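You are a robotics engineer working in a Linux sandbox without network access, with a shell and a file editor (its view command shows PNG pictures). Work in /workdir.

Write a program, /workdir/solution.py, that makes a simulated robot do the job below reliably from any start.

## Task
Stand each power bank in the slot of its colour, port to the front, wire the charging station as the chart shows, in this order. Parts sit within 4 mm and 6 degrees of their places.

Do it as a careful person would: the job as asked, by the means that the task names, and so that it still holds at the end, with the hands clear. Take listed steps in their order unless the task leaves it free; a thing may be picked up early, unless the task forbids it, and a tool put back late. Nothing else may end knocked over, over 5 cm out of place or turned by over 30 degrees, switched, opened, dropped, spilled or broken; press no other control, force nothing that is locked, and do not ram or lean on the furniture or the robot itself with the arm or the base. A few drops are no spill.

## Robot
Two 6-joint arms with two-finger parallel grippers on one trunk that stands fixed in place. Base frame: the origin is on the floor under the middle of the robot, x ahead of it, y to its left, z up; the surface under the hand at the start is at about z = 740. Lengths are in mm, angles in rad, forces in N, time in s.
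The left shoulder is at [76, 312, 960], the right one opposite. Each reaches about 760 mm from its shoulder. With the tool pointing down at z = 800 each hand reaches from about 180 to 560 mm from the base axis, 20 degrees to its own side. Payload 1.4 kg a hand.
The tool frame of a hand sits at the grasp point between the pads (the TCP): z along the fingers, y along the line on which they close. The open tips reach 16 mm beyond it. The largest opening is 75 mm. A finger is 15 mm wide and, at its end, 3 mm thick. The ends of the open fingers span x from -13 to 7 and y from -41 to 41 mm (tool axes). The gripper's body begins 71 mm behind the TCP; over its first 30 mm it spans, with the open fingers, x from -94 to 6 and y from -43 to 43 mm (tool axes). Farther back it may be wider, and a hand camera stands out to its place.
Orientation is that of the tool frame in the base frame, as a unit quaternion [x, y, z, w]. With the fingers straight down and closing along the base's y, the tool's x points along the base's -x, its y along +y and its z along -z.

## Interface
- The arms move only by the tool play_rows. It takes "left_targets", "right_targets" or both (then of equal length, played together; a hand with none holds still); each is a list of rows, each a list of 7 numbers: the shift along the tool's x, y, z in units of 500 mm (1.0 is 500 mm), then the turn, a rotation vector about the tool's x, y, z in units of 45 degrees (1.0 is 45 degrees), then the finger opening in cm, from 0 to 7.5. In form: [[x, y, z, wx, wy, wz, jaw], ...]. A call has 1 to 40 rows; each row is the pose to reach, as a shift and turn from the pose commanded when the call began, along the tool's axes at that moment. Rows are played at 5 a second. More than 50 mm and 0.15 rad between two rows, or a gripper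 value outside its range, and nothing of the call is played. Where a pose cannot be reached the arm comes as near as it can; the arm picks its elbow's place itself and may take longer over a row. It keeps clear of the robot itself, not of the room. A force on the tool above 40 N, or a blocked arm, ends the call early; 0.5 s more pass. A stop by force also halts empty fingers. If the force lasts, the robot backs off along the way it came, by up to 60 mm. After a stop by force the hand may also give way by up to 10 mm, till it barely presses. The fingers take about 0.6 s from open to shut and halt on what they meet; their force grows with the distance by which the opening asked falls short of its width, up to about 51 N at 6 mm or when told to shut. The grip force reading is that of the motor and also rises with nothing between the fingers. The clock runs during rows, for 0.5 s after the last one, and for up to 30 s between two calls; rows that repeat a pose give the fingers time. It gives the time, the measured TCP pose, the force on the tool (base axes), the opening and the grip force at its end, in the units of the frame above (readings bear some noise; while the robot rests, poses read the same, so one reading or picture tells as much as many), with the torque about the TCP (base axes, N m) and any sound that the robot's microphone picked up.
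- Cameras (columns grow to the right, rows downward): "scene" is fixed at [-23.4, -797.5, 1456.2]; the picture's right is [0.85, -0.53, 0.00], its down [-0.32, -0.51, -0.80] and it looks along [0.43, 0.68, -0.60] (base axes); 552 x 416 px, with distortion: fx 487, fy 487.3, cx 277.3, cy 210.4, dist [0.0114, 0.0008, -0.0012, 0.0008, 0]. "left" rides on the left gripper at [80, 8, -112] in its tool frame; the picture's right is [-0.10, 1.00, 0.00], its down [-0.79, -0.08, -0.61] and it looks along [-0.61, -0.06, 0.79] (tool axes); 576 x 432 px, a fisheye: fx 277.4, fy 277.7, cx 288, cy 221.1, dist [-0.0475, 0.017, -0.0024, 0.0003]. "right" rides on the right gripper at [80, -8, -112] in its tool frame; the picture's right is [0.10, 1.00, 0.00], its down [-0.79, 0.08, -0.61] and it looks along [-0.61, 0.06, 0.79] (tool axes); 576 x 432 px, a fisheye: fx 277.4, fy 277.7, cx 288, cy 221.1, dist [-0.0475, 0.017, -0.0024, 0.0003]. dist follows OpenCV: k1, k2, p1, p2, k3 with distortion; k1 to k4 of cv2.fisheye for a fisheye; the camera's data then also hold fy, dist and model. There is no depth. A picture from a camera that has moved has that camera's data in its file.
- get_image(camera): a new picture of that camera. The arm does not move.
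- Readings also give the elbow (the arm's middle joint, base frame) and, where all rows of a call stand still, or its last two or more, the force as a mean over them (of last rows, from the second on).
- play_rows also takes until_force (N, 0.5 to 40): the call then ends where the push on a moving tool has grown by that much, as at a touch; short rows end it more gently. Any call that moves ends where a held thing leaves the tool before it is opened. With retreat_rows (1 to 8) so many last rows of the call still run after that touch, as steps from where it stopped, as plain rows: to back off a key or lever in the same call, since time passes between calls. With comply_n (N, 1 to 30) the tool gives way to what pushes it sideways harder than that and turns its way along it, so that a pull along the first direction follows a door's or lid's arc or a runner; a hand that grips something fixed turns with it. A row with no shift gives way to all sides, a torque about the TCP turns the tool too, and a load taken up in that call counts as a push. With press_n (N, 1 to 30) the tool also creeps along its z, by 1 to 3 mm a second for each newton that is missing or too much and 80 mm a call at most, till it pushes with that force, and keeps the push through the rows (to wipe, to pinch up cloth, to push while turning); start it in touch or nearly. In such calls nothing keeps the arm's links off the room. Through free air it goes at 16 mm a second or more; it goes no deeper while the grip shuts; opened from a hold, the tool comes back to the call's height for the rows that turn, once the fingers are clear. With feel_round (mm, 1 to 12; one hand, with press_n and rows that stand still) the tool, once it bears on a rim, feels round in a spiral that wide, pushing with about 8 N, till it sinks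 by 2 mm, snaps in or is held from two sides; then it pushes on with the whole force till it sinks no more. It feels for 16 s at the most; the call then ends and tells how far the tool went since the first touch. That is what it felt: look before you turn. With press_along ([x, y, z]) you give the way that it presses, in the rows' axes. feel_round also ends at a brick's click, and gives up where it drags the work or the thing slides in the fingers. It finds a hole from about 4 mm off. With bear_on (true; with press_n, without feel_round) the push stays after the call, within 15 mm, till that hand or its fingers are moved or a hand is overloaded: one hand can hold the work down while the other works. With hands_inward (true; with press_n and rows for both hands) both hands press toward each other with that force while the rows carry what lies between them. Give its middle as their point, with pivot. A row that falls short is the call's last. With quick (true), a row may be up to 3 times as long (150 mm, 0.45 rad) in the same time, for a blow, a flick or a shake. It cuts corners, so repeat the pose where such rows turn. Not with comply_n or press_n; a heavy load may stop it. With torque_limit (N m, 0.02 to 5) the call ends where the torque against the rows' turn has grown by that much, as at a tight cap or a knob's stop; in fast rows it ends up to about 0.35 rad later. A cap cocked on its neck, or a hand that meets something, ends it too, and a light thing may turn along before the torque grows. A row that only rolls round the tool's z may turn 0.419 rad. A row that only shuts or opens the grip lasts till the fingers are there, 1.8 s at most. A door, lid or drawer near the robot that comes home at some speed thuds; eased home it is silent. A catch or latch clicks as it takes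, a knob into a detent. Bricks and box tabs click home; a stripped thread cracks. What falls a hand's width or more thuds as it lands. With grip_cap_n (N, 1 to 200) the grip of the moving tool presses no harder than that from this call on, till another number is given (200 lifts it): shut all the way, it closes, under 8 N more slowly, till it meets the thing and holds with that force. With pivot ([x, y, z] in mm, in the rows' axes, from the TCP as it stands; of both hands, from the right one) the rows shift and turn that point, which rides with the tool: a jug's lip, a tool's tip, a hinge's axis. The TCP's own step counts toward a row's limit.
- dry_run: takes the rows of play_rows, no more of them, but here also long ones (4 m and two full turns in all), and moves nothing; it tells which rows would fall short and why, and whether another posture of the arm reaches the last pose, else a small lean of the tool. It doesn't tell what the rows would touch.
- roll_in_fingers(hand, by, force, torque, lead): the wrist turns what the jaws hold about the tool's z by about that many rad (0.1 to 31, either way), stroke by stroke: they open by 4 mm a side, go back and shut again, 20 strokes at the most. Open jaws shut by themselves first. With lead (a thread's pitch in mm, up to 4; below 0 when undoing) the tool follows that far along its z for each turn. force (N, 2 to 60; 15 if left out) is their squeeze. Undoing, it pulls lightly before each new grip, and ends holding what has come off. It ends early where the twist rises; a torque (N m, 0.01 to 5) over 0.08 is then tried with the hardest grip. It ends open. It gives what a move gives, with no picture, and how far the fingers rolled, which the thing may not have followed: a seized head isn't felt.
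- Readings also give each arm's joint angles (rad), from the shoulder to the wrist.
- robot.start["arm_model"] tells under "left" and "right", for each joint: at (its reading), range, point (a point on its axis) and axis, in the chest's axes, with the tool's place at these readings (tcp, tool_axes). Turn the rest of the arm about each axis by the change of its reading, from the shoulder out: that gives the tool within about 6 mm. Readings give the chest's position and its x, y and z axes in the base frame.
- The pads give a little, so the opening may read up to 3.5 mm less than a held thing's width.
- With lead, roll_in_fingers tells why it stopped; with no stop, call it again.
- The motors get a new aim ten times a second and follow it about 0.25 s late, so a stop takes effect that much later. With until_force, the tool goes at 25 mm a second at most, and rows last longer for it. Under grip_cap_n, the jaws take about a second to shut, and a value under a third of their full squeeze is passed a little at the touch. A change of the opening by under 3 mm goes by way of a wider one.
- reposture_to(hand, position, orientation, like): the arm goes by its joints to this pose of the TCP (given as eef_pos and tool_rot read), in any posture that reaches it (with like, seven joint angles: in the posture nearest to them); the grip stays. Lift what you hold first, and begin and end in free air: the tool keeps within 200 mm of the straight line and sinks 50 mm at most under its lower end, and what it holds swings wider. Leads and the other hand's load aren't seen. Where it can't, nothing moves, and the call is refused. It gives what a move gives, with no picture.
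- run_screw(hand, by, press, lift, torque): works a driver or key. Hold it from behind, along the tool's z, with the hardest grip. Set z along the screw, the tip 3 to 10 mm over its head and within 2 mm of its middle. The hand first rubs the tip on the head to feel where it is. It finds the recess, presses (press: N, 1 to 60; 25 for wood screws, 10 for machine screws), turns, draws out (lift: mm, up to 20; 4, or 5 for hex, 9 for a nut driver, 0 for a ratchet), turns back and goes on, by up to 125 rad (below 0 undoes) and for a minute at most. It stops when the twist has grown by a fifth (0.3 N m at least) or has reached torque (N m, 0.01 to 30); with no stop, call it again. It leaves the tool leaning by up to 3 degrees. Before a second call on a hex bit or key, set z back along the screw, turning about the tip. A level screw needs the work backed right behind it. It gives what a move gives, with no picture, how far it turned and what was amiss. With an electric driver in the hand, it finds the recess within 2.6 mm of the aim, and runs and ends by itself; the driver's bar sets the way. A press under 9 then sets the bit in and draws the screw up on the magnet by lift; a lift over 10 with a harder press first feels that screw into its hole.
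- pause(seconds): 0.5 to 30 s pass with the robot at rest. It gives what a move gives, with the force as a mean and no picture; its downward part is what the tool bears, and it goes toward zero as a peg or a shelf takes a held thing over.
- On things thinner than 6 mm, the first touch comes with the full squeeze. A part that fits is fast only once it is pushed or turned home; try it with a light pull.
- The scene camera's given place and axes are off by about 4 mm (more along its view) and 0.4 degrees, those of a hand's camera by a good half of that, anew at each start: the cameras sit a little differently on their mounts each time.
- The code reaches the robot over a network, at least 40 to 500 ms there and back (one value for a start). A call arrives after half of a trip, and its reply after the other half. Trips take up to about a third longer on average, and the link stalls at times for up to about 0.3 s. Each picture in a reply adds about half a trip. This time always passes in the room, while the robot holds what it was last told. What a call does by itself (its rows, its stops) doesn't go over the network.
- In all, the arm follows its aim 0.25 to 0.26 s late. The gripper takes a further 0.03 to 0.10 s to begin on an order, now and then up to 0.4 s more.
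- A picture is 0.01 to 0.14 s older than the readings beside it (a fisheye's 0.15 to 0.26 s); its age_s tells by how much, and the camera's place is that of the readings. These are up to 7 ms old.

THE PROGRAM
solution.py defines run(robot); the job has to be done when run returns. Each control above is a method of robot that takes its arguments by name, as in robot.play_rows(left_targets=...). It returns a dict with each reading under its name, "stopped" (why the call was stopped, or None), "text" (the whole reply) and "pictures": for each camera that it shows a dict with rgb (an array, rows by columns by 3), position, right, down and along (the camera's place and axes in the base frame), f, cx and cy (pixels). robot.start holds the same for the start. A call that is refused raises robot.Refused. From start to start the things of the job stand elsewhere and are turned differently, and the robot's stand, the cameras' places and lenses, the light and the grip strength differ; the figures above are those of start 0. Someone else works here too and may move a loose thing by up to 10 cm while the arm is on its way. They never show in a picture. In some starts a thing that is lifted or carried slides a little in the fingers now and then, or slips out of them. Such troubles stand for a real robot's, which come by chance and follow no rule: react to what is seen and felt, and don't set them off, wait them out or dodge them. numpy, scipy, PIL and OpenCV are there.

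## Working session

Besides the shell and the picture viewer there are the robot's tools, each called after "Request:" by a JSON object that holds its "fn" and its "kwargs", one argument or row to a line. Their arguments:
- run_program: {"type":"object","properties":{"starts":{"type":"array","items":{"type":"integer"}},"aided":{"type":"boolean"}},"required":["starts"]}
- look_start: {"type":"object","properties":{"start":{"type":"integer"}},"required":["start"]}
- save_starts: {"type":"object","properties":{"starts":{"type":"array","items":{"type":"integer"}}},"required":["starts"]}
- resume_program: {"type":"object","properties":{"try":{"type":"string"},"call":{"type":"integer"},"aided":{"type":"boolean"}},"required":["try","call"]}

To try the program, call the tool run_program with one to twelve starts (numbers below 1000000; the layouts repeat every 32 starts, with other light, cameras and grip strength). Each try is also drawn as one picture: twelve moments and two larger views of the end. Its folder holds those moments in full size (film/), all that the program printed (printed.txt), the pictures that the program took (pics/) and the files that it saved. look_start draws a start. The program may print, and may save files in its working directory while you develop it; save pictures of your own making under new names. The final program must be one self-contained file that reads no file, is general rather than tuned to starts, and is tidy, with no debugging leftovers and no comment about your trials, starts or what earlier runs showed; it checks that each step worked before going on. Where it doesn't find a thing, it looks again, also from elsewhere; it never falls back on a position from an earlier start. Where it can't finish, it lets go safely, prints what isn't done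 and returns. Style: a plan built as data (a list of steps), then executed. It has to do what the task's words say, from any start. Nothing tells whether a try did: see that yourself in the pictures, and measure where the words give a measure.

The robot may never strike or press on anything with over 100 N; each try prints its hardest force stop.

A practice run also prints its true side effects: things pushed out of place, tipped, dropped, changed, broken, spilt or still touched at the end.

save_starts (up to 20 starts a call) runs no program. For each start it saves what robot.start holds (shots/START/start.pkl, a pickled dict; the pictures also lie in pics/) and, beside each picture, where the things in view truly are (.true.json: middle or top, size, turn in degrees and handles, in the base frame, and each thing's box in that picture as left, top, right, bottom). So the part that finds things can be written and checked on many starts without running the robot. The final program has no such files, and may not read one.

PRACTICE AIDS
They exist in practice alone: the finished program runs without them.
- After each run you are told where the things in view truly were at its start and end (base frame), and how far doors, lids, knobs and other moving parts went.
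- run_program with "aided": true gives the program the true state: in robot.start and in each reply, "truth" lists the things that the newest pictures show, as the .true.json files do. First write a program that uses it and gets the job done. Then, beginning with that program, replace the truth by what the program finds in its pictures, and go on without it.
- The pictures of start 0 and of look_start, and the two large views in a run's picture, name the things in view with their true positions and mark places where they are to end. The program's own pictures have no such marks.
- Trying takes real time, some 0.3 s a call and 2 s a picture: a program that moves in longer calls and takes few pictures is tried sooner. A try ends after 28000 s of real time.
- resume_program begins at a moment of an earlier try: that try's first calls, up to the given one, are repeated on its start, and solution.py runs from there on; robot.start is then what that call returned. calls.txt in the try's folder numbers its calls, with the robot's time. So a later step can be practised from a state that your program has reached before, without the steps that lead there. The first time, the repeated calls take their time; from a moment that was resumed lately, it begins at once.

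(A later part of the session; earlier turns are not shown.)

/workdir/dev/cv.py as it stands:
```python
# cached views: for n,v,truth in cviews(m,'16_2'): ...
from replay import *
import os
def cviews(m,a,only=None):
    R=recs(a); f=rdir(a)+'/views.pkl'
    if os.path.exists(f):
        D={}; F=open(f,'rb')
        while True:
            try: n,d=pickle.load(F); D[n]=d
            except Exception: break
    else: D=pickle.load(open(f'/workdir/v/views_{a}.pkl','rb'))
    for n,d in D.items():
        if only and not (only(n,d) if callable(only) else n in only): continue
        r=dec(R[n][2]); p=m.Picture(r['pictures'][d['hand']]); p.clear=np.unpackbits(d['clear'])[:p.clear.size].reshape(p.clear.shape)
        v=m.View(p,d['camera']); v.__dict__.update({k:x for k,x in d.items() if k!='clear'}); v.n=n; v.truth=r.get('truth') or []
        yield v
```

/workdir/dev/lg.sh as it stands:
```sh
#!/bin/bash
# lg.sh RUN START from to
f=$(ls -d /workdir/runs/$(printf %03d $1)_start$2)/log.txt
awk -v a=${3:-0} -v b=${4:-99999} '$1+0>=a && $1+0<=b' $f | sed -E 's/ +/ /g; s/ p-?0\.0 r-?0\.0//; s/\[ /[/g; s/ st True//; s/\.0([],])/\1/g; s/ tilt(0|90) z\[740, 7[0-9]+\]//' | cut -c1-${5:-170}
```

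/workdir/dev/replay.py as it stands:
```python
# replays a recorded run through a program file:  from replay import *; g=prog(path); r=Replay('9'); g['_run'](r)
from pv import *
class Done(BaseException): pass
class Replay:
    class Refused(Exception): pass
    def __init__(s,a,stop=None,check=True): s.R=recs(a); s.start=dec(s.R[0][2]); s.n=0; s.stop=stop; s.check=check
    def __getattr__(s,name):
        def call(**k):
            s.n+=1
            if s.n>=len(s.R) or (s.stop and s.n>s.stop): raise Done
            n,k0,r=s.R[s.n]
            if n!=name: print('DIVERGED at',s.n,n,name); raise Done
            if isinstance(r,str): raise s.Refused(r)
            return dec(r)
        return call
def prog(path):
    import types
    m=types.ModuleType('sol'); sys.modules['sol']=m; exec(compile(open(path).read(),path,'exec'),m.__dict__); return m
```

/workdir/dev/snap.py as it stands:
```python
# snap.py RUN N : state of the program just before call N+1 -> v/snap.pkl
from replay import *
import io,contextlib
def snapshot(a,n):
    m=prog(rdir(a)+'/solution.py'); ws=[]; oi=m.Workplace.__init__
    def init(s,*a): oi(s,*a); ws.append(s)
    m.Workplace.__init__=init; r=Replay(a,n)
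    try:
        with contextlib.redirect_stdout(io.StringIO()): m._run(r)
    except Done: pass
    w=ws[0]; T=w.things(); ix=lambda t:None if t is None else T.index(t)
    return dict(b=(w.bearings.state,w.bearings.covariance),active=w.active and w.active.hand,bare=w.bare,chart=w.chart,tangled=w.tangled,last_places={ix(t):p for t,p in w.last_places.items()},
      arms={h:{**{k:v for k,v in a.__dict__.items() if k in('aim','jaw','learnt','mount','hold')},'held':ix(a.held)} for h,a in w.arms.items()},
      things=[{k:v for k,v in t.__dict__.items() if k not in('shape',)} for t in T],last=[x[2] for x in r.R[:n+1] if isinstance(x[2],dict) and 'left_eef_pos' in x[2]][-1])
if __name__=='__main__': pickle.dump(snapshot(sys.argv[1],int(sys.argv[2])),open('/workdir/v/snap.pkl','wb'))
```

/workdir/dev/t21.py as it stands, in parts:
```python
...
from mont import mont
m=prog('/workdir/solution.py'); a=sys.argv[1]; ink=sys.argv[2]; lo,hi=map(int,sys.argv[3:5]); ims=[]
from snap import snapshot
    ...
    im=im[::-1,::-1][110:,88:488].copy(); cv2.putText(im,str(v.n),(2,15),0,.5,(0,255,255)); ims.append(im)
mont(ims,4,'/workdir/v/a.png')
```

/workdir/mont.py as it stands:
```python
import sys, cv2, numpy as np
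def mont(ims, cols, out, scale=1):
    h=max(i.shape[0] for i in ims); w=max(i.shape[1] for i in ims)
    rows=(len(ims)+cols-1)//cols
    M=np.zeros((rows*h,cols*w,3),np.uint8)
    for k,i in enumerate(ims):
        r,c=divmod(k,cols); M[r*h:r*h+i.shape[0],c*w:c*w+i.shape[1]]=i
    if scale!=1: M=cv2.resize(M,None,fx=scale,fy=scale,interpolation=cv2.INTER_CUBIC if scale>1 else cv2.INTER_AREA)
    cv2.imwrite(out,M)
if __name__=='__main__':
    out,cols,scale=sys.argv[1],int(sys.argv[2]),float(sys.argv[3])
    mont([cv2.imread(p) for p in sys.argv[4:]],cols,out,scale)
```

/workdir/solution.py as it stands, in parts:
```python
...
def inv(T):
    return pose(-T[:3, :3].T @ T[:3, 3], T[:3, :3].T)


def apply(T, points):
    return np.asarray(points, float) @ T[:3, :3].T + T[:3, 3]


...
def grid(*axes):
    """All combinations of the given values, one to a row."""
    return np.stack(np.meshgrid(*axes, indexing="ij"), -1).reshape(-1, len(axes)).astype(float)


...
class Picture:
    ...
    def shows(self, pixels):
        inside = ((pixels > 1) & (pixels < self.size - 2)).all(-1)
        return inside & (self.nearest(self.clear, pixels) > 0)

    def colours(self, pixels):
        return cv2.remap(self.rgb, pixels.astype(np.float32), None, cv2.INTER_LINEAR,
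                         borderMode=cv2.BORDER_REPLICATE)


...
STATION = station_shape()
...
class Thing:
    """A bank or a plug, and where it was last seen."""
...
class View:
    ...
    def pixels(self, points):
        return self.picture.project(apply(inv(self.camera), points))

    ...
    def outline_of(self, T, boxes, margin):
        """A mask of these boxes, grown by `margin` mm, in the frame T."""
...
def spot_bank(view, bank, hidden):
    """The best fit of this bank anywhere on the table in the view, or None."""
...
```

Request:
{"fn": "run_program", "kwargs": {
  "starts": [1,3,5,6,9,10],
  "aided": true
}}

```text
start 1: the program ran to its end; ended at 479 s after 198 calls; force stops 0; side effects: none; picture: runs/021_start1/film.png
truly, at the start (base frame, mm): power bank middle [520.0, 439.0, 768.0], turned -103.0 degrees; power bank middle [519.0, 520.0, 768.0], turned 112.0 degrees; power bank middle [505.0, 364.0, 768.0], turned -97.0 degrees; red lead middle [361.0, 365.0, 742.0]; large plug middle [347.0, 267.0, 744.0], turned -176.0 degrees; small plug middle [387.0, 270.0, 744.0], turned -176.0 degrees; green lead middle [372.0, -278.0, 742.0]; large plug middle [397.0, -181.0, 744.0], turned -3.0 degrees; small plug middle [357.0, -181.0, 744.0], turned -3.0 degrees; blue lead middle [623.0, 432.0, 742.0]; large plug middle [624.0, 332.0, 744.0], turned -168.0 degrees; small plug middle [662.0, 341.0, 744.0], turned -168.0 degrees; yellow lead middle [474.0, -352.0, 742.0]; large plug middle [492.0, -254.0, 744.0], turned 1.0 degrees; small plug middle [452.0, -256.0, 744.0], turned 1.0 degrees; black lead middle [594.0, -393.0, 742.0]
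truly, at the end (base frame, mm): power bank middle [509.0, 308.0, 774.0], turned -90.0 degrees; power bank middle [509.0, 260.0, 774.0], turned 90.0 degrees; power bank middle [511.0, 212.0, 774.0], turned -89.0 degrees; red lead middle [359.0, 364.0, 742.0]; large plug middle [347.0, 267.0, 744.0], turned -176.0 degrees; small plug middle [371.0, 269.0, 744.0], turned 176.0 degrees; green lead middle [372.0, -278.0, 742.0]; large plug middle [397.0, -181.0, 744.0], turned -3.0 degrees; small plug middle [357.0, -181.0, 744.0], turned -3.0 degrees; blue lead middle [623.0, 432.0, 742.0]; large plug middle [624.0, 332.0, 744.0], turned -168.0 degrees; small plug middle [662.0, 341.0, 744.0], turned -168.0 degrees; yellow lead middle [474.0, -352.0, 742.0]; large plug middle [492.0, -254.0, 744.0], turned 1.0 degrees; small plug middle [452.0, -256.0, 744.0], turned 1.0 degrees; black lead middle [594.0, -393.0, 742.0]
blue True
red True
green True

start 3: the program ran to its end; ended at 438 s after 196 calls; force stops 0; side effects: none; picture: runs/021_start3/film.png
truly, at the start (base frame, mm): power bank middle [475.0, 386.0, 768.0], turned -94.0 degrees; power bank middle [517.0, 510.0, 768.0], turned -124.0 degrees; power bank middle [504.0, 335.0, 768.0], turned -79.0 degrees; red lead middle [336.0, 284.0, 742.0]; large plug middle [330.0, 184.0, 744.0], turned -172.0 degrees; small plug middle [369.0, 191.0, 744.0], turned -172.0 degrees; green lead middle [267.0, -424.0, 742.0]; large plug middle [338.0, -355.0, 744.0], turned -35.0 degrees; small plug middle [305.0, -333.0, 744.0], turned -35.0 degrees; blue lead middle [681.0, 377.0, 742.0]; large plug middle [616.0, 300.0, 744.0], turned 151.0 degrees; small plug middle [652.0, 282.0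, 744.0], turned 151.0 degrees; yellow lead middle [489.0, -429.0, 742.0]; large plug middle [491.0, -330.0, 744.0], turned 10.0 degrees; small plug middle [452.0, -338.0, 744.0], turned 10.0 degrees; black lead middle [610.0, -462.0, 742.0]
truly, at the end (base frame, mm): power bank middle [509.0, 258.0, 774.0], turned -90.0 degrees; power bank middle [509.0, 210.0, 774.0], turned 90.0 degrees; power bank middle [510.0, 162.0, 774.0], turned -90.0 degrees; red lead middle [332.0, 284.0, 742.0]; large plug middle [326.0, 184.0, 744.0], turned -175.0 degrees; small plug middle [343.0, 190.0, 744.0], turned 175.0 degrees; green lead middle [267.0, -424.0, 742.0]; large plug middle [338.0, -355.0, 744.0], turned -35.0 degrees; small plug middle [305.0, -333.0, 744.0], turned -35.0 degrees; blue lead middle [681.0, 377.0, 742.0]; large plug middle [616.0, 300.0, 744.0], turned 151.0 degrees; small plug middle [652.0, 282.0, 744.0], turned 151.0 degrees; yellow lead middle [489.0, -429.0, 742.0]; large plug middle [491.0, -330.0, 744.0], turned 10.0 degrees; small plug middle [452.0, -338.0, 744.0], turned 10.0 degrees; black lead middle [610.0, -462.0, 742.0]
blue True
red True
green True

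start 5: the program ran to its end; ended at 539 s after 216 calls; force stops 0; side effects: none; picture: runs/021_start5/film.png
truly, at the start (base frame, mm): power bank middle [488.0, 346.0, 768.0], turned -97.0 degrees; power bank middle [514.0, 437.0, 768.0], turned 150.0 degrees; power bank middle [374.0, 173.0, 768.0], turned -87.0 degrees; red lead middle [404.0, 352.0, 742.0]; large plug middle [395.0, 253.0, 744.0], turned -173.0 degrees; small plug middle [435.0, 259.0, 744.0], turned -173.0 degrees; green lead middle [318.0, -471.0, 742.0]; large plug middle [375.0, -389.0, 744.0], turned -24.0 degrees; small plug middle [338.0, -375.0, 744.0], turned -24.0 degrees; blue lead middle [600.0, 343.0, 742.0]; large plug middle [523.0, 280.0, 744.0], turned 141.0 degrees; small plug middle [554.0, 255.0, 744.0], turned 141.0 degrees; yellow lead middle [402.0, -411.0, 742.0]; large plug middle [449.0, -323.0, 744.0], turned -16.0 degrees; small plug middle [410.0, -313.0, 744.0], turned -17.0 degrees; black lead middle [678.0, -464.0, 742.0]
truly, at the end (base frame, mm): power bank middle [510.0, 208.0, 774.0], turned 90.0 degrees; power bank middle [509.0, 161.0, 774.0], turned 90.0 degrees; power bank middle [510.0, 112.0, 774.0], turned -90.0 degrees; red lead middle [404.0, 352.0, 742.0]; large plug middle [395.0, 253.0, 744.0], turned -173.0 degrees; small plug middle [435.0, 259.0, 744.0], turned -173.0 degrees; green lead middle [318.0, -471.0, 742.0]; large plug middle [375.0, -389.0, 744.0], turned -24.0 degrees; small plug middle [338.0, -375.0, 744.0], turned -24.0 degrees; blue lead middle [600.0, 343.0, 742.0]; large plug middle [523.0, 280.0, 744.0], turned 141.0 degrees; small plug middle [554.0, 255.0, 744.0], turned 141.0 degrees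; yellow lead middle [402.0, -411.0, 742.0]; large plug middle [449.0, -323.0, 744.0], turned -16.0 degrees; small plug middle [410.0, -313.0, 744.0], turned -17.0 degrees; black lead middle [678.0, -464.0, 742.0]
blue True
red True
green True

start 6: the program ran to its end; ended at 466 s after 189 calls; force stops 0; side effects: none; picture: runs/021_start6/film.png
truly, at the start (base frame, mm): power bank middle [551.0, 330.0, 768.0], turned -92.0 degrees; power bank middle [551.0, 413.0, 768.0], turned -173.0 degrees; power bank middle [442.0, 181.0, 768.0], turned -80.0 degrees; red lead middle [303.0, 308.0, 742.0]; large plug middle [323.0, 210.0, 744.0], turned -157.0 degrees; small plug middle [359.0, 227.0, 744.0], turned -157.0 degrees; green lead middle [395.0, -409.0, 742.0]; large plug middle [449.0, -326.0, 744.0], turned -22.0 degrees; small plug middle [412.0, -312.0, 744.0], turned -22.0 degrees; blue lead middle [664.0, 291.0, 742.0]; large plug middle [648.0, 192.0, 744.0], turned -177.0 degrees; small plug middle [688.0, 195.0, 744.0], turned -177.0 degrees; yellow lead middle [569.0, -502.0, 745.0]; large plug middle [562.0, -403.0, 745.0], turned 14.0 degrees; small plug middle [523.0, -416.0, 745.0], turned 15.0 degrees; black lead middle [600.0, -492.0, 743.0]
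truly, at the end (base frame, mm): power bank middle [559.0, 208.0, 774.0], turned -91.0 degrees; power bank middle [559.0, 160.0, 774.0], turned -90.0 degrees; power bank middle [559.0, 112.0, 774.0], turned -91.0 degrees; red lead middle [303.0, 308.0, 742.0]; small plug middle [359.0, 227.0, 744.0], turned -157.0 degrees; green lead middle [395.0, -409.0, 742.0]; large plug middle [449.0, -326.0, 744.0], turned -22.0 degrees; small plug middle [412.0, -312.0, 744.0], turned -22.0 degrees; blue lead middle [664.0, 291.0, 742.0]; large plug middle [648.0, 192.0, 744.0], turned -177.0 degrees; small plug middle [688.0, 195.0, 744.0], turned -177.0 degrees; yellow lead middle [569.0, -502.0, 745.0]; large plug middle [562.0, -403.0, 745.0], turned 14.0 degrees; small plug middle [523.0, -416.0, 745.0], turned 15.0 degrees; black lead middle [600.0, -492.0, 743.0]; round plug middle [674.0, -426.0, 745.0], turned -33.0 degrees
blue True
red True
green True

start 9: the program ran to its end; ended at 500 s after 217 calls; force stops 0; side effects: none; picture: runs/021_start9/film.png
truly, at the start (base frame, mm): power bank middle [485.0, 406.0, 768.0], turned -81.0 degrees; power bank middle [496.0, 549.0, 768.0], turned -112.0 degrees; power bank middle [390.0, 232.0, 768.0], turned -71.0 degrees; red lead middle [402.0, 426.0, 742.0]; large plug middle [404.0, 327.0, 744.0], turned -167.0 degrees; small plug middle [443.0, 337.0, 744.0], turned -167.0 degrees; green lead middle [298.0, -396.0, 742.0]; large plug middle [367.0, -326.0, 744.0], turned -33.0 degrees; small plug middle [333.0, -305.0, 744.0], turned -33.0 degrees; blue lead middle [597.0, 414.0, 742.0]; large plug middle [610.0, 315.0, 744.0], turned -161.0 degrees; small plug middle [647.0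, 329.0, 744.0], turned -161.0 degrees; yellow lead middle [500.0, -417.0, 742.0]; large plug middle [488.0, -318.0, 744.0], turned 18.0 degrees; small plug middle [451.0, -331.0, 744.0], turned 18.0 degrees; black lead middle [609.0, -461.0, 742.0]
truly, at the end (base frame, mm): power bank middle [509.0, 258.0, 774.0], turned -90.0 degrees; power bank middle [509.0, 210.0, 774.0], turned -90.0 degrees; power bank middle [509.0, 163.0, 774.0], turned -90.0 degrees; red lead middle [401.0, 426.0, 742.0]; large plug middle [404.0, 327.0, 744.0], turned -167.0 degrees; small plug middle [442.0, 337.0, 744.0], turned -165.0 degrees; green lead middle [298.0, -396.0, 742.0]; large plug middle [367.0, -326.0, 744.0], turned -33.0 degrees; small plug middle [333.0, -305.0, 744.0], turned -33.0 degrees; blue lead middle [597.0, 414.0, 742.0]; large plug middle [610.0, 315.0, 744.0], turned -161.0 degrees; small plug middle [647.0, 329.0, 744.0], turned -161.0 degrees; yellow lead middle [500.0, -417.0, 742.0]; large plug middle [488.0, -318.0, 744.0], turned 18.0 degrees; small plug middle [451.0, -331.0, 744.0], turned 18.0 degrees; black lead middle [609.0, -461.0, 742.0]
blue True
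red True
green True

start 10: the program ran to its end; ended at 478 s after 196 calls; force stops 0; side effects: none; picture: runs/021_start10/film.png
truly, at the start (base frame, mm): power bank middle [470.0, 447.0, 768.0], turned -84.0 degrees; power bank middle [515.0, 533.0, 768.0], turned -110.0 degrees; power bank middle [481.0, 355.0, 768.0], turned -90.0 degrees; red lead middle [268.0, 368.0, 742.0]; large plug middle [311.0, 278.0, 744.0], turned -143.0 degrees; small plug middle [342.0, 304.0, 744.0], turned -143.0 degrees; green lead middle [428.0, -318.0, 742.0]; large plug middle [408.0, -218.0, 744.0], turned 33.0 degrees; small plug middle [375.0, -241.0, 744.0], turned 33.0 degrees; blue lead middle [712.0, 439.0, 742.0]; large plug middle [701.0, 340.0, 744.0], turned -175.0 degrees; small plug middle [740.0, 345.0, 744.0], turned -175.0 degrees; yellow lead middle [490.0, -370.0, 742.0]; large plug middle [493.0, -271.0, 744.0], turned 10.0 degrees; small plug middle [454.0, -279.0, 744.0], turned 10.0 degrees; black lead middle [609.0, -366.0, 742.0]
truly, at the end (base frame, mm): power bank middle [510.0, 308.0, 774.0], turned -90.0 degrees; power bank middle [509.0, 259.0, 774.0], turned -90.0 degrees; power bank middle [509.0, 212.0, 774.0], turned -90.0 degrees; red lead middle [268.0, 365.0, 742.0]; large plug middle [313.0, 274.0, 744.0], turned -143.0 degrees; small plug middle [342.0, 304.0, 744.0], turned -143.0 degrees; green lead middle [428.0, -318.0, 742.0]; large plug middle [408.0, -218.0, 744.0], turned 33.0 degrees; small plug middle [375.0, -241.0, 744.0], turned 33.0 degrees; blue lead middle [712.0, 439.0, 742.0]; large plug middle [701.0, 340.0, 744.0], turned -175.0 degrees; small plug middle [740.0, 345.0, 744.0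], turned -175.0 degrees; yellow lead middle [490.0, -370.0, 742.0]; large plug middle [493.0, -271.0, 744.0], turned 10.0 degrees; small plug middle [454.0, -279.0, 744.0], turned 10.0 degrees; black lead middle [609.0, -366.0, 742.0]
blue True
red True
green True
```

```bash
cd /workdir; for s in 1 3 5 6 9 10; do echo "-- $s"; bash dev/lg.sh 21 $s | awk '/DROP/{print; f=1; next} f&&/found/{print; f=0} /TROUBLE|STOPPED|NO GRIP|rake|rub|False|LOGERR|cpu/&&!/st False/{print}' | cut -c1-140; done
cat > dev/t22.py <<'EOF'
# rectified broad faces of banks
from cv import *
from mont import mont
m=prog('/workdir/solution.py'); ims=[]
for a in sys.argv[1:]:
    S=set()
    for v in cviews(m,a,lambda n,d:d['held'] is None and n<120):
        for ink in m.SLOTS:
            b=m.Thing('bank',ink); f=m.spot_bank(v,b,v.outline_of(v.W,m.STATION.boxes,2))
            if f is None or f.share<0.85: continue
            eye=m.inv(f.pose)@v.camera; e=eye[:3,3]
            if np.linalg.norm(e)>330 or abs(e[1])/np.linalg.norm(e)<0.45: continue
            s=np.sign(e[1]); P=m.grid(np.arange(28,-28,-.5),[11*s],-s*np.arange(-50,50,.5))[:,::-1]
            px=v.pixels(m.apply(f.pose,P)).reshape(112,200,2)
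            if v.picture.shows(px).mean()<.8: continue
            im=v.picture.colours(px).astype(np.uint8)[...,::-1].copy(); cv2.putText(im,f'{a} {v.n} {np.linalg.norm(e):.0f} {e[1]/np.linalg.norm(e):.1f}',(2,10),0,.35,(0,255,255)); ims.append(im)
mont(ims[:42],7,'/workdir/v/a.png')
EOF
cd dev; python3 t22.py 21_1 21_5
```

```text
-- 1
 36 87 DROP blue [-0. -18. 56.] -5
 39 92 found blue bank [15.2 116.4 31.5] h-179.0 p3.0 r-11.9 235 turn 179 | true power [474, 176, 773] h-179 tilt11 z[743, 802]
 77 179 DROP red [-47. 9. 35.] 22
 80 183 found red bank [-33.3 244.8 45.9] h31.8 p-22.9 r177.6 225 turn -32 | true power [427, 306, 784] h32 tilt21 z[740, 828]
 138 332 DROP green [-37. 10. 57.] -15
 143 344 found green bank [-25.3 187.7 36.5] h9.4 p-17.3 r-104.3 208 turn -9 | true power [434, 246, 776] h30 tilt59 z[740, 812]
 149 360 NO GRIP
 198 479 cpu 28
-- 3
 25 58 DROP blue [-22. -8. 67.] -21
 30 68 found blue bank [-58.2 91.2 11.2] h-88.5 p0.0 r-90.0 227 turn 88 | true power [402, 101, 751] h-171
 83 182 DROP red [-63. -14. 39.] -3
 88 190 found red bank [-36.7 236.5 45.8] h-4.7 p-14.7 r1.1 278 turn 5 | true power [425, 246, 784] h-5 tilt22 z[740, 829]
 132 298 DROP green [-1. 15. 66.] 13
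 141 316 found green bank [32.7 188.1 38.5] h0.5 p-2.0 r-129.9 228 turn -1 | true power [491, 198, 781] h0 tilt52 z[755, 807]
 141 316 rake green bank left [5.3 -1.3 -15. ] yaw-14 lean-20 roll0 hook 2 step [-143. 3. 0.]
 145 329 rub miss [1.1 0.2 0.4] F [4.5, -0.3, -1.8]
 196 438 cpu 29
-- 5
 25 64 DROP blue [-33. 31. 35.] 27
 30 76 found blue bank [25.5 186.2 43. ] h28.9 p-8.0 r0.8 232 turn -29 | true power [475, 143, 796] h28 tilt0 z[768, 824]
 73 182 DROP red [-9. -23. 46.] 8
 78 192 found red bank [21.1 188.3 41. ] h0.1 p-0.6 r51.6 267 turn 0 | true power [481, 148, 781] h0 tilt52 z[755, 807]
 84 211 NO GRIP
 88 220 rake red bank left [3.8 -3.9 -15. ] yaw-46 lean-20 roll0 hook -4 step [-132. 5. 0.]
 92 235 rub miss [0.3 0.8 -0.3] F [4.8, -1.5, -2.1]
 165 414 DROP green [-37. 31. 75.] -11
 170 426 found green bank [-100.7 184.4 11. ] h154.0 p0.0 r90.0 235 turn -154 | true power [358, 144, 751] h64
 216 538 cpu 41
-- 6
 25 61 DROP blue [-56. 31. 40.] 30
 28 65 found blue bank [-33.2 176.6 45.3] h17.6 p-25.2 r179.9 229 turn -18 | true power [476, 136, 785] h18 tilt22 z[740, 829]
 76 193 DROP red [-85. -25. 38.] -6
 81 201 found red bank [-45.4 243.6 24.4] h0.7 p-18.2 r89.0 225 turn -1 | true power [464, 203, 765] h-89
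 137 345 DROP green [-27. 5. 42.] -22
 142 354 found green bank [-59.8 193.7 18.1] h-22.6 p-5.8 r-86.9 225 turn 23 | true power [449, 154, 759] h90 tilt93 z[740, 777]
 189 466 cpu 33
-- 9
 25 57 DROP blue [-29. 31. 44.] 24
 30 66 found blue bank [-39.5 170.8 42.3] h10.7 p-26.6 r166.9 273 turn -11 | true power [416, 185, 783] h9 tilt19 z[740, 825]
 39 87 see_held False fit 0.53/21 change [0. 0. 0. 0. 0. 0.] open 21.6
 74 169 DROP red [-39. 0. 43.] -5
 77 174 found red bank [-3.4 255. 55.7] h-156.8 p-16.0 r141.2 254 turn 157 | true power [437, 257, 780] h2 tilt15 z[740, 820]
 99 240 see_again False [45. 248.6 38.7] h-176.3 p-18.7 r4.0 fit 0.34/16 | no truth
 105 254 see_again False [41.1 248.4 40.1] h179.3 p-20.0 r-0.7 fit 0.08/4 | no truth
 109 263 rake red bank left [5.4 -0.7 -15. ] yaw-7 lean-20 roll0 hook -4 step [-103. 91. 0.]
 113 276 rub miss [-0.1 0.5 -2. ] F [4.6, -0.7, -2.1]
 120 290 see_again False [-95.1 294. 125.1] h105.2 p-58.5 r72.1 fit 0.12/6 | no truth
 162 382 DROP green [-59. 14. 72.] 35
 167 389 found green bank [-99.7 185.7 11.5] h3.8 p-0.0 r90.0 232 turn -4 | true power [360, 195, 751] h14
 217 500 cpu 46
-- 10
 25 64 DROP blue [-34. -3. 34.] 16
 30 73 found blue bank [-34.5 163.9 28.3] h-170.8 p16.5 r-89.7 325 turn 171 | true power [425, 223, 767] h-81
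 87 211 DROP red [-70. 24. 44.] 5
 92 220 found red bank [-33. 288.2 11.3] h48.6 p-0.0 r90.0 231 turn -49 | true power [424, 349, 754] h-132 tilt96 z[740, 768]
 99 240 see_held False fit 0.23/14 change [0. 0. 0. 0. 0. 0.] open 55.9
 144 349 DROP green [-70. 7. 73.] -26
 149 358 found green bank [-55.6 240.4 18.8] h-50.4 p-9.6 r91.5 228 turn 50 | true power [404, 300, 759] h-140
 196 478 cpu 34
```

View /workdir/v/a.png

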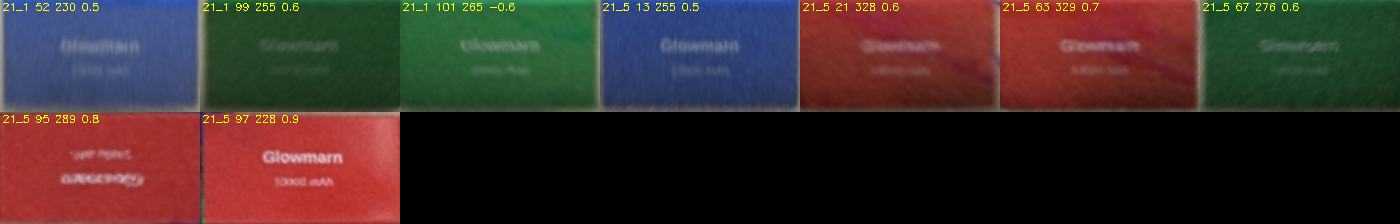

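```bash
cd /workdir/dev; bash lg.sh 21 9 74 125 | grep -v "look \[" | cut -c1-150; python3 t21.py 21_9 red 75 122 | sed 's/np.float64//g; s/array//g' | cut -c1-200
```

```text
 74 169 DROP red [-39. 0. 43.] -5
 75 170 lose red bank [4. 246.]
 75 170 === stand red bank
 77 174 found red bank [-3.4 255. 55.7] h-156.8 p-16.0 r141.2 254 turn 157 | true power [437, 257, 780] h2 tilt15 z[740, 820]
 79 180 see_again True [-47. 229.3 83. ] h-103.6 p-53.3 r-69.4 fit 0.59/42 | no truth
 81 188 see_again True [66.5 274.6 36.5] h-167.4 p-13.2 r152.3 fit 0.68/41 | no truth
 83 194 see_again True [-11.3 247.9 67.3] h-148.1 p-44.6 r-32.3 fit 0.82/40 | true power [437, 257, 780] h2 tilt15 z[740, 820]
 86 206 see_again True [269.9 358.3 15.4] h-160.1 p0.0 r-90.0 fit 0.24/19 | no truth
 95 230 found red bank [-22.5 243.8 38.5] h2.4 p-17.0 r170.7 204 turn -2 | true power [437, 257, 780] h2 tilt15 z[740, 820]
 97 235 look_for_port True [45. 248.6 38.7] h-176.3 p-18.7 r4.0 | no truth
 99 240 see_again False [45. 248.6 38.7] h-176.3 p-18.7 r4.0 fit 0.34/16 | no truth
 101 243 found red bank [-21.4 244.7 42.6] h-178.1 p19.5 r-173.1 210 turn 178 | true power [437, 257, 780] h2 tilt15 z[740, 820]
 103 249 look_for_port True [41.1 248.4 40.1] h179.3 p-20.0 r-0.7 | no truth
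 105 254 see_again False [41.1 248.4 40.1] h179.3 p-20.0 r-0.7 fit 0.08/4 | no truth
 107 258 found red bank [-21.4 252.7 36.2] h-177.4 p11.8 r-10.1 220 turn 177 | true power [437, 257, 780] h2 tilt15 z[740, 820]
 109 263 look_for_port True [27.4 248.8 43.4] h-177.8 p-22.4 r-179.5 | no truth
 109 263 rake red bank left [5.4 -0.7 -15. ] yaw-7 lean-20 roll0 hook -4 step [-103. 91. 0.]
 111 268 lose red bank [-67. 328.]
 112 272 stroke miss [-1.8 -0. -1.8] F [-0.4, 0.2, 2.4]
 113 276 rub miss [-0.1 0.5 -2. ] F [4.6, -0.7, -2.1]
 118 284 found red bank [-95.1 294. 125.1] h105.2 p-58.5 r72.1 222 turn -105 | no truth
 120 290 see_again False [-95.1 294. 125.1] h105.2 p-58.5 r72.1 fit 0.12/6 | no truth
 122 295 found red bank [-55.6 252. 51.8] h5.3 p-32.0 r170.4 319 turn -5 | true power [401, 262, 775] h1 tilt9 z[740, 811]
 124 299 look_for_port True [-60.2 251.8 37.2] h0.7 p-6.5 r179.3 | true power [401, 262, 775] h1 tilt9 z[740, 811]
77 0.5s [('0.89/60', ([462., 254., 795.]), ' h-158.3 p-16.0 r-38.8', (56.0))] [([437.0, 257.0, 780.0], 15)]
79 0.5s [('0.95/68', ([422., 229., 824.]), ' h178.5 p16.8 r-35.8', (100.0))] []
81 0.5s [('0.91/63', ([532., 272., 776.]), ' h-168.9 p-13.2 r-27.7', (56.0))] []
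83 0.4s [('0.98/58', ([443., 251., 796.]), ' h-178.9 p12.9 r-23.0', (100.0))] [([437.0, 257.0, 780.0], 15)]
86 0.4s [('0.80/59', ([595., 290., 769.]), ' h-171.1 p-3.5 r-2.4', (22.0)), ('0.75/60', ([738., 347., 755.]), ' h18.1 p0.4 r-0.5', (22.0))] []
89 0.0s [] []
91 0.0s [] []
93 0.3s [('0.99/34', ([474., 232., 786.]), ' h-95.6 p17.4 r14.2', (56.0))] [([437.0, 257.0, 780.0], 15)]
95 0.4s [('0.97/72', ([442., 238., 780.]), ' h-0.2 p-14.7 r-15.2', (56.0))] [([437.0, 257.0, 780.0], 15)]
97 0.3s [('0.99/33', ([501., 243., 782.]), ' h-2.2 p19.9 r-1.0', (56.0))] []
99 0.4s [] []
101 0.4s [('1.00/26', ([443., 242., 782.]), ' h0.2 p-19.5 r-6.9', (56.0)), ('0.56/28', ([424., 244., 768.]), ' h-2.2 p-0.1 r0.3', (56.0))] [([437.0, 257.0, 780.0], 15)]
103 0.4s [('0.93/31', ([505., 244., 780.]), ' h-2.4 p20.0 r0.7', (56.0))] []
105 0.4s [] []
107 0.4s [('0.88/41', ([424., 240., 814.]), ' h-175.2 p-1.0 r-16.0', (56.0)), ('0.58/38', ([444., 248., 769.]), ' h4.3 p0.0 r-0.8', (56.0))] [([437.0, 257.0, 780.0], 15)]
109 0.3s [('0.94/38', ([470., 244., 788.]), ' h-1.1 p13.7 r-2.5', (56.0))] [([437.0, 257.0, 780.0], 15)]
111 0.3s [('0.97/38', ([458., 248., 797.]), ' h-3.5 p-27.6 r16.9', (100.0))] [([437.0, 257.0, 780.0], 15)]
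116 0.5s [('0.93/58', ([364., 296., 838.]), ' h-177.6 p14.0 r26.2', (100.0)), ('0.69/50', ([414., 247., 769.]), ' h174.8 p0.1 r-0.1', (56.0))] []
118 0.5s [('0.98/73', ([371., 294., 865.]), ' h178.0 p9.2 r30.2', (100.0)), ('0.79/63', ([410., 247., 768.]), ' h174.6 p0.4 r-0.3', (56.0))] []
120 0.4s [] []
122 0.5s [('0.93/45', ([408., 249., 800.]), ' h168.2 p-39.0 r12.8', (100.0)), ('0.63/50', ([408., 248., 768.]), ' h176.5 p0.1 r0.4', (56.0))] [([401.0, 262.0, 775.0], 9)]
```

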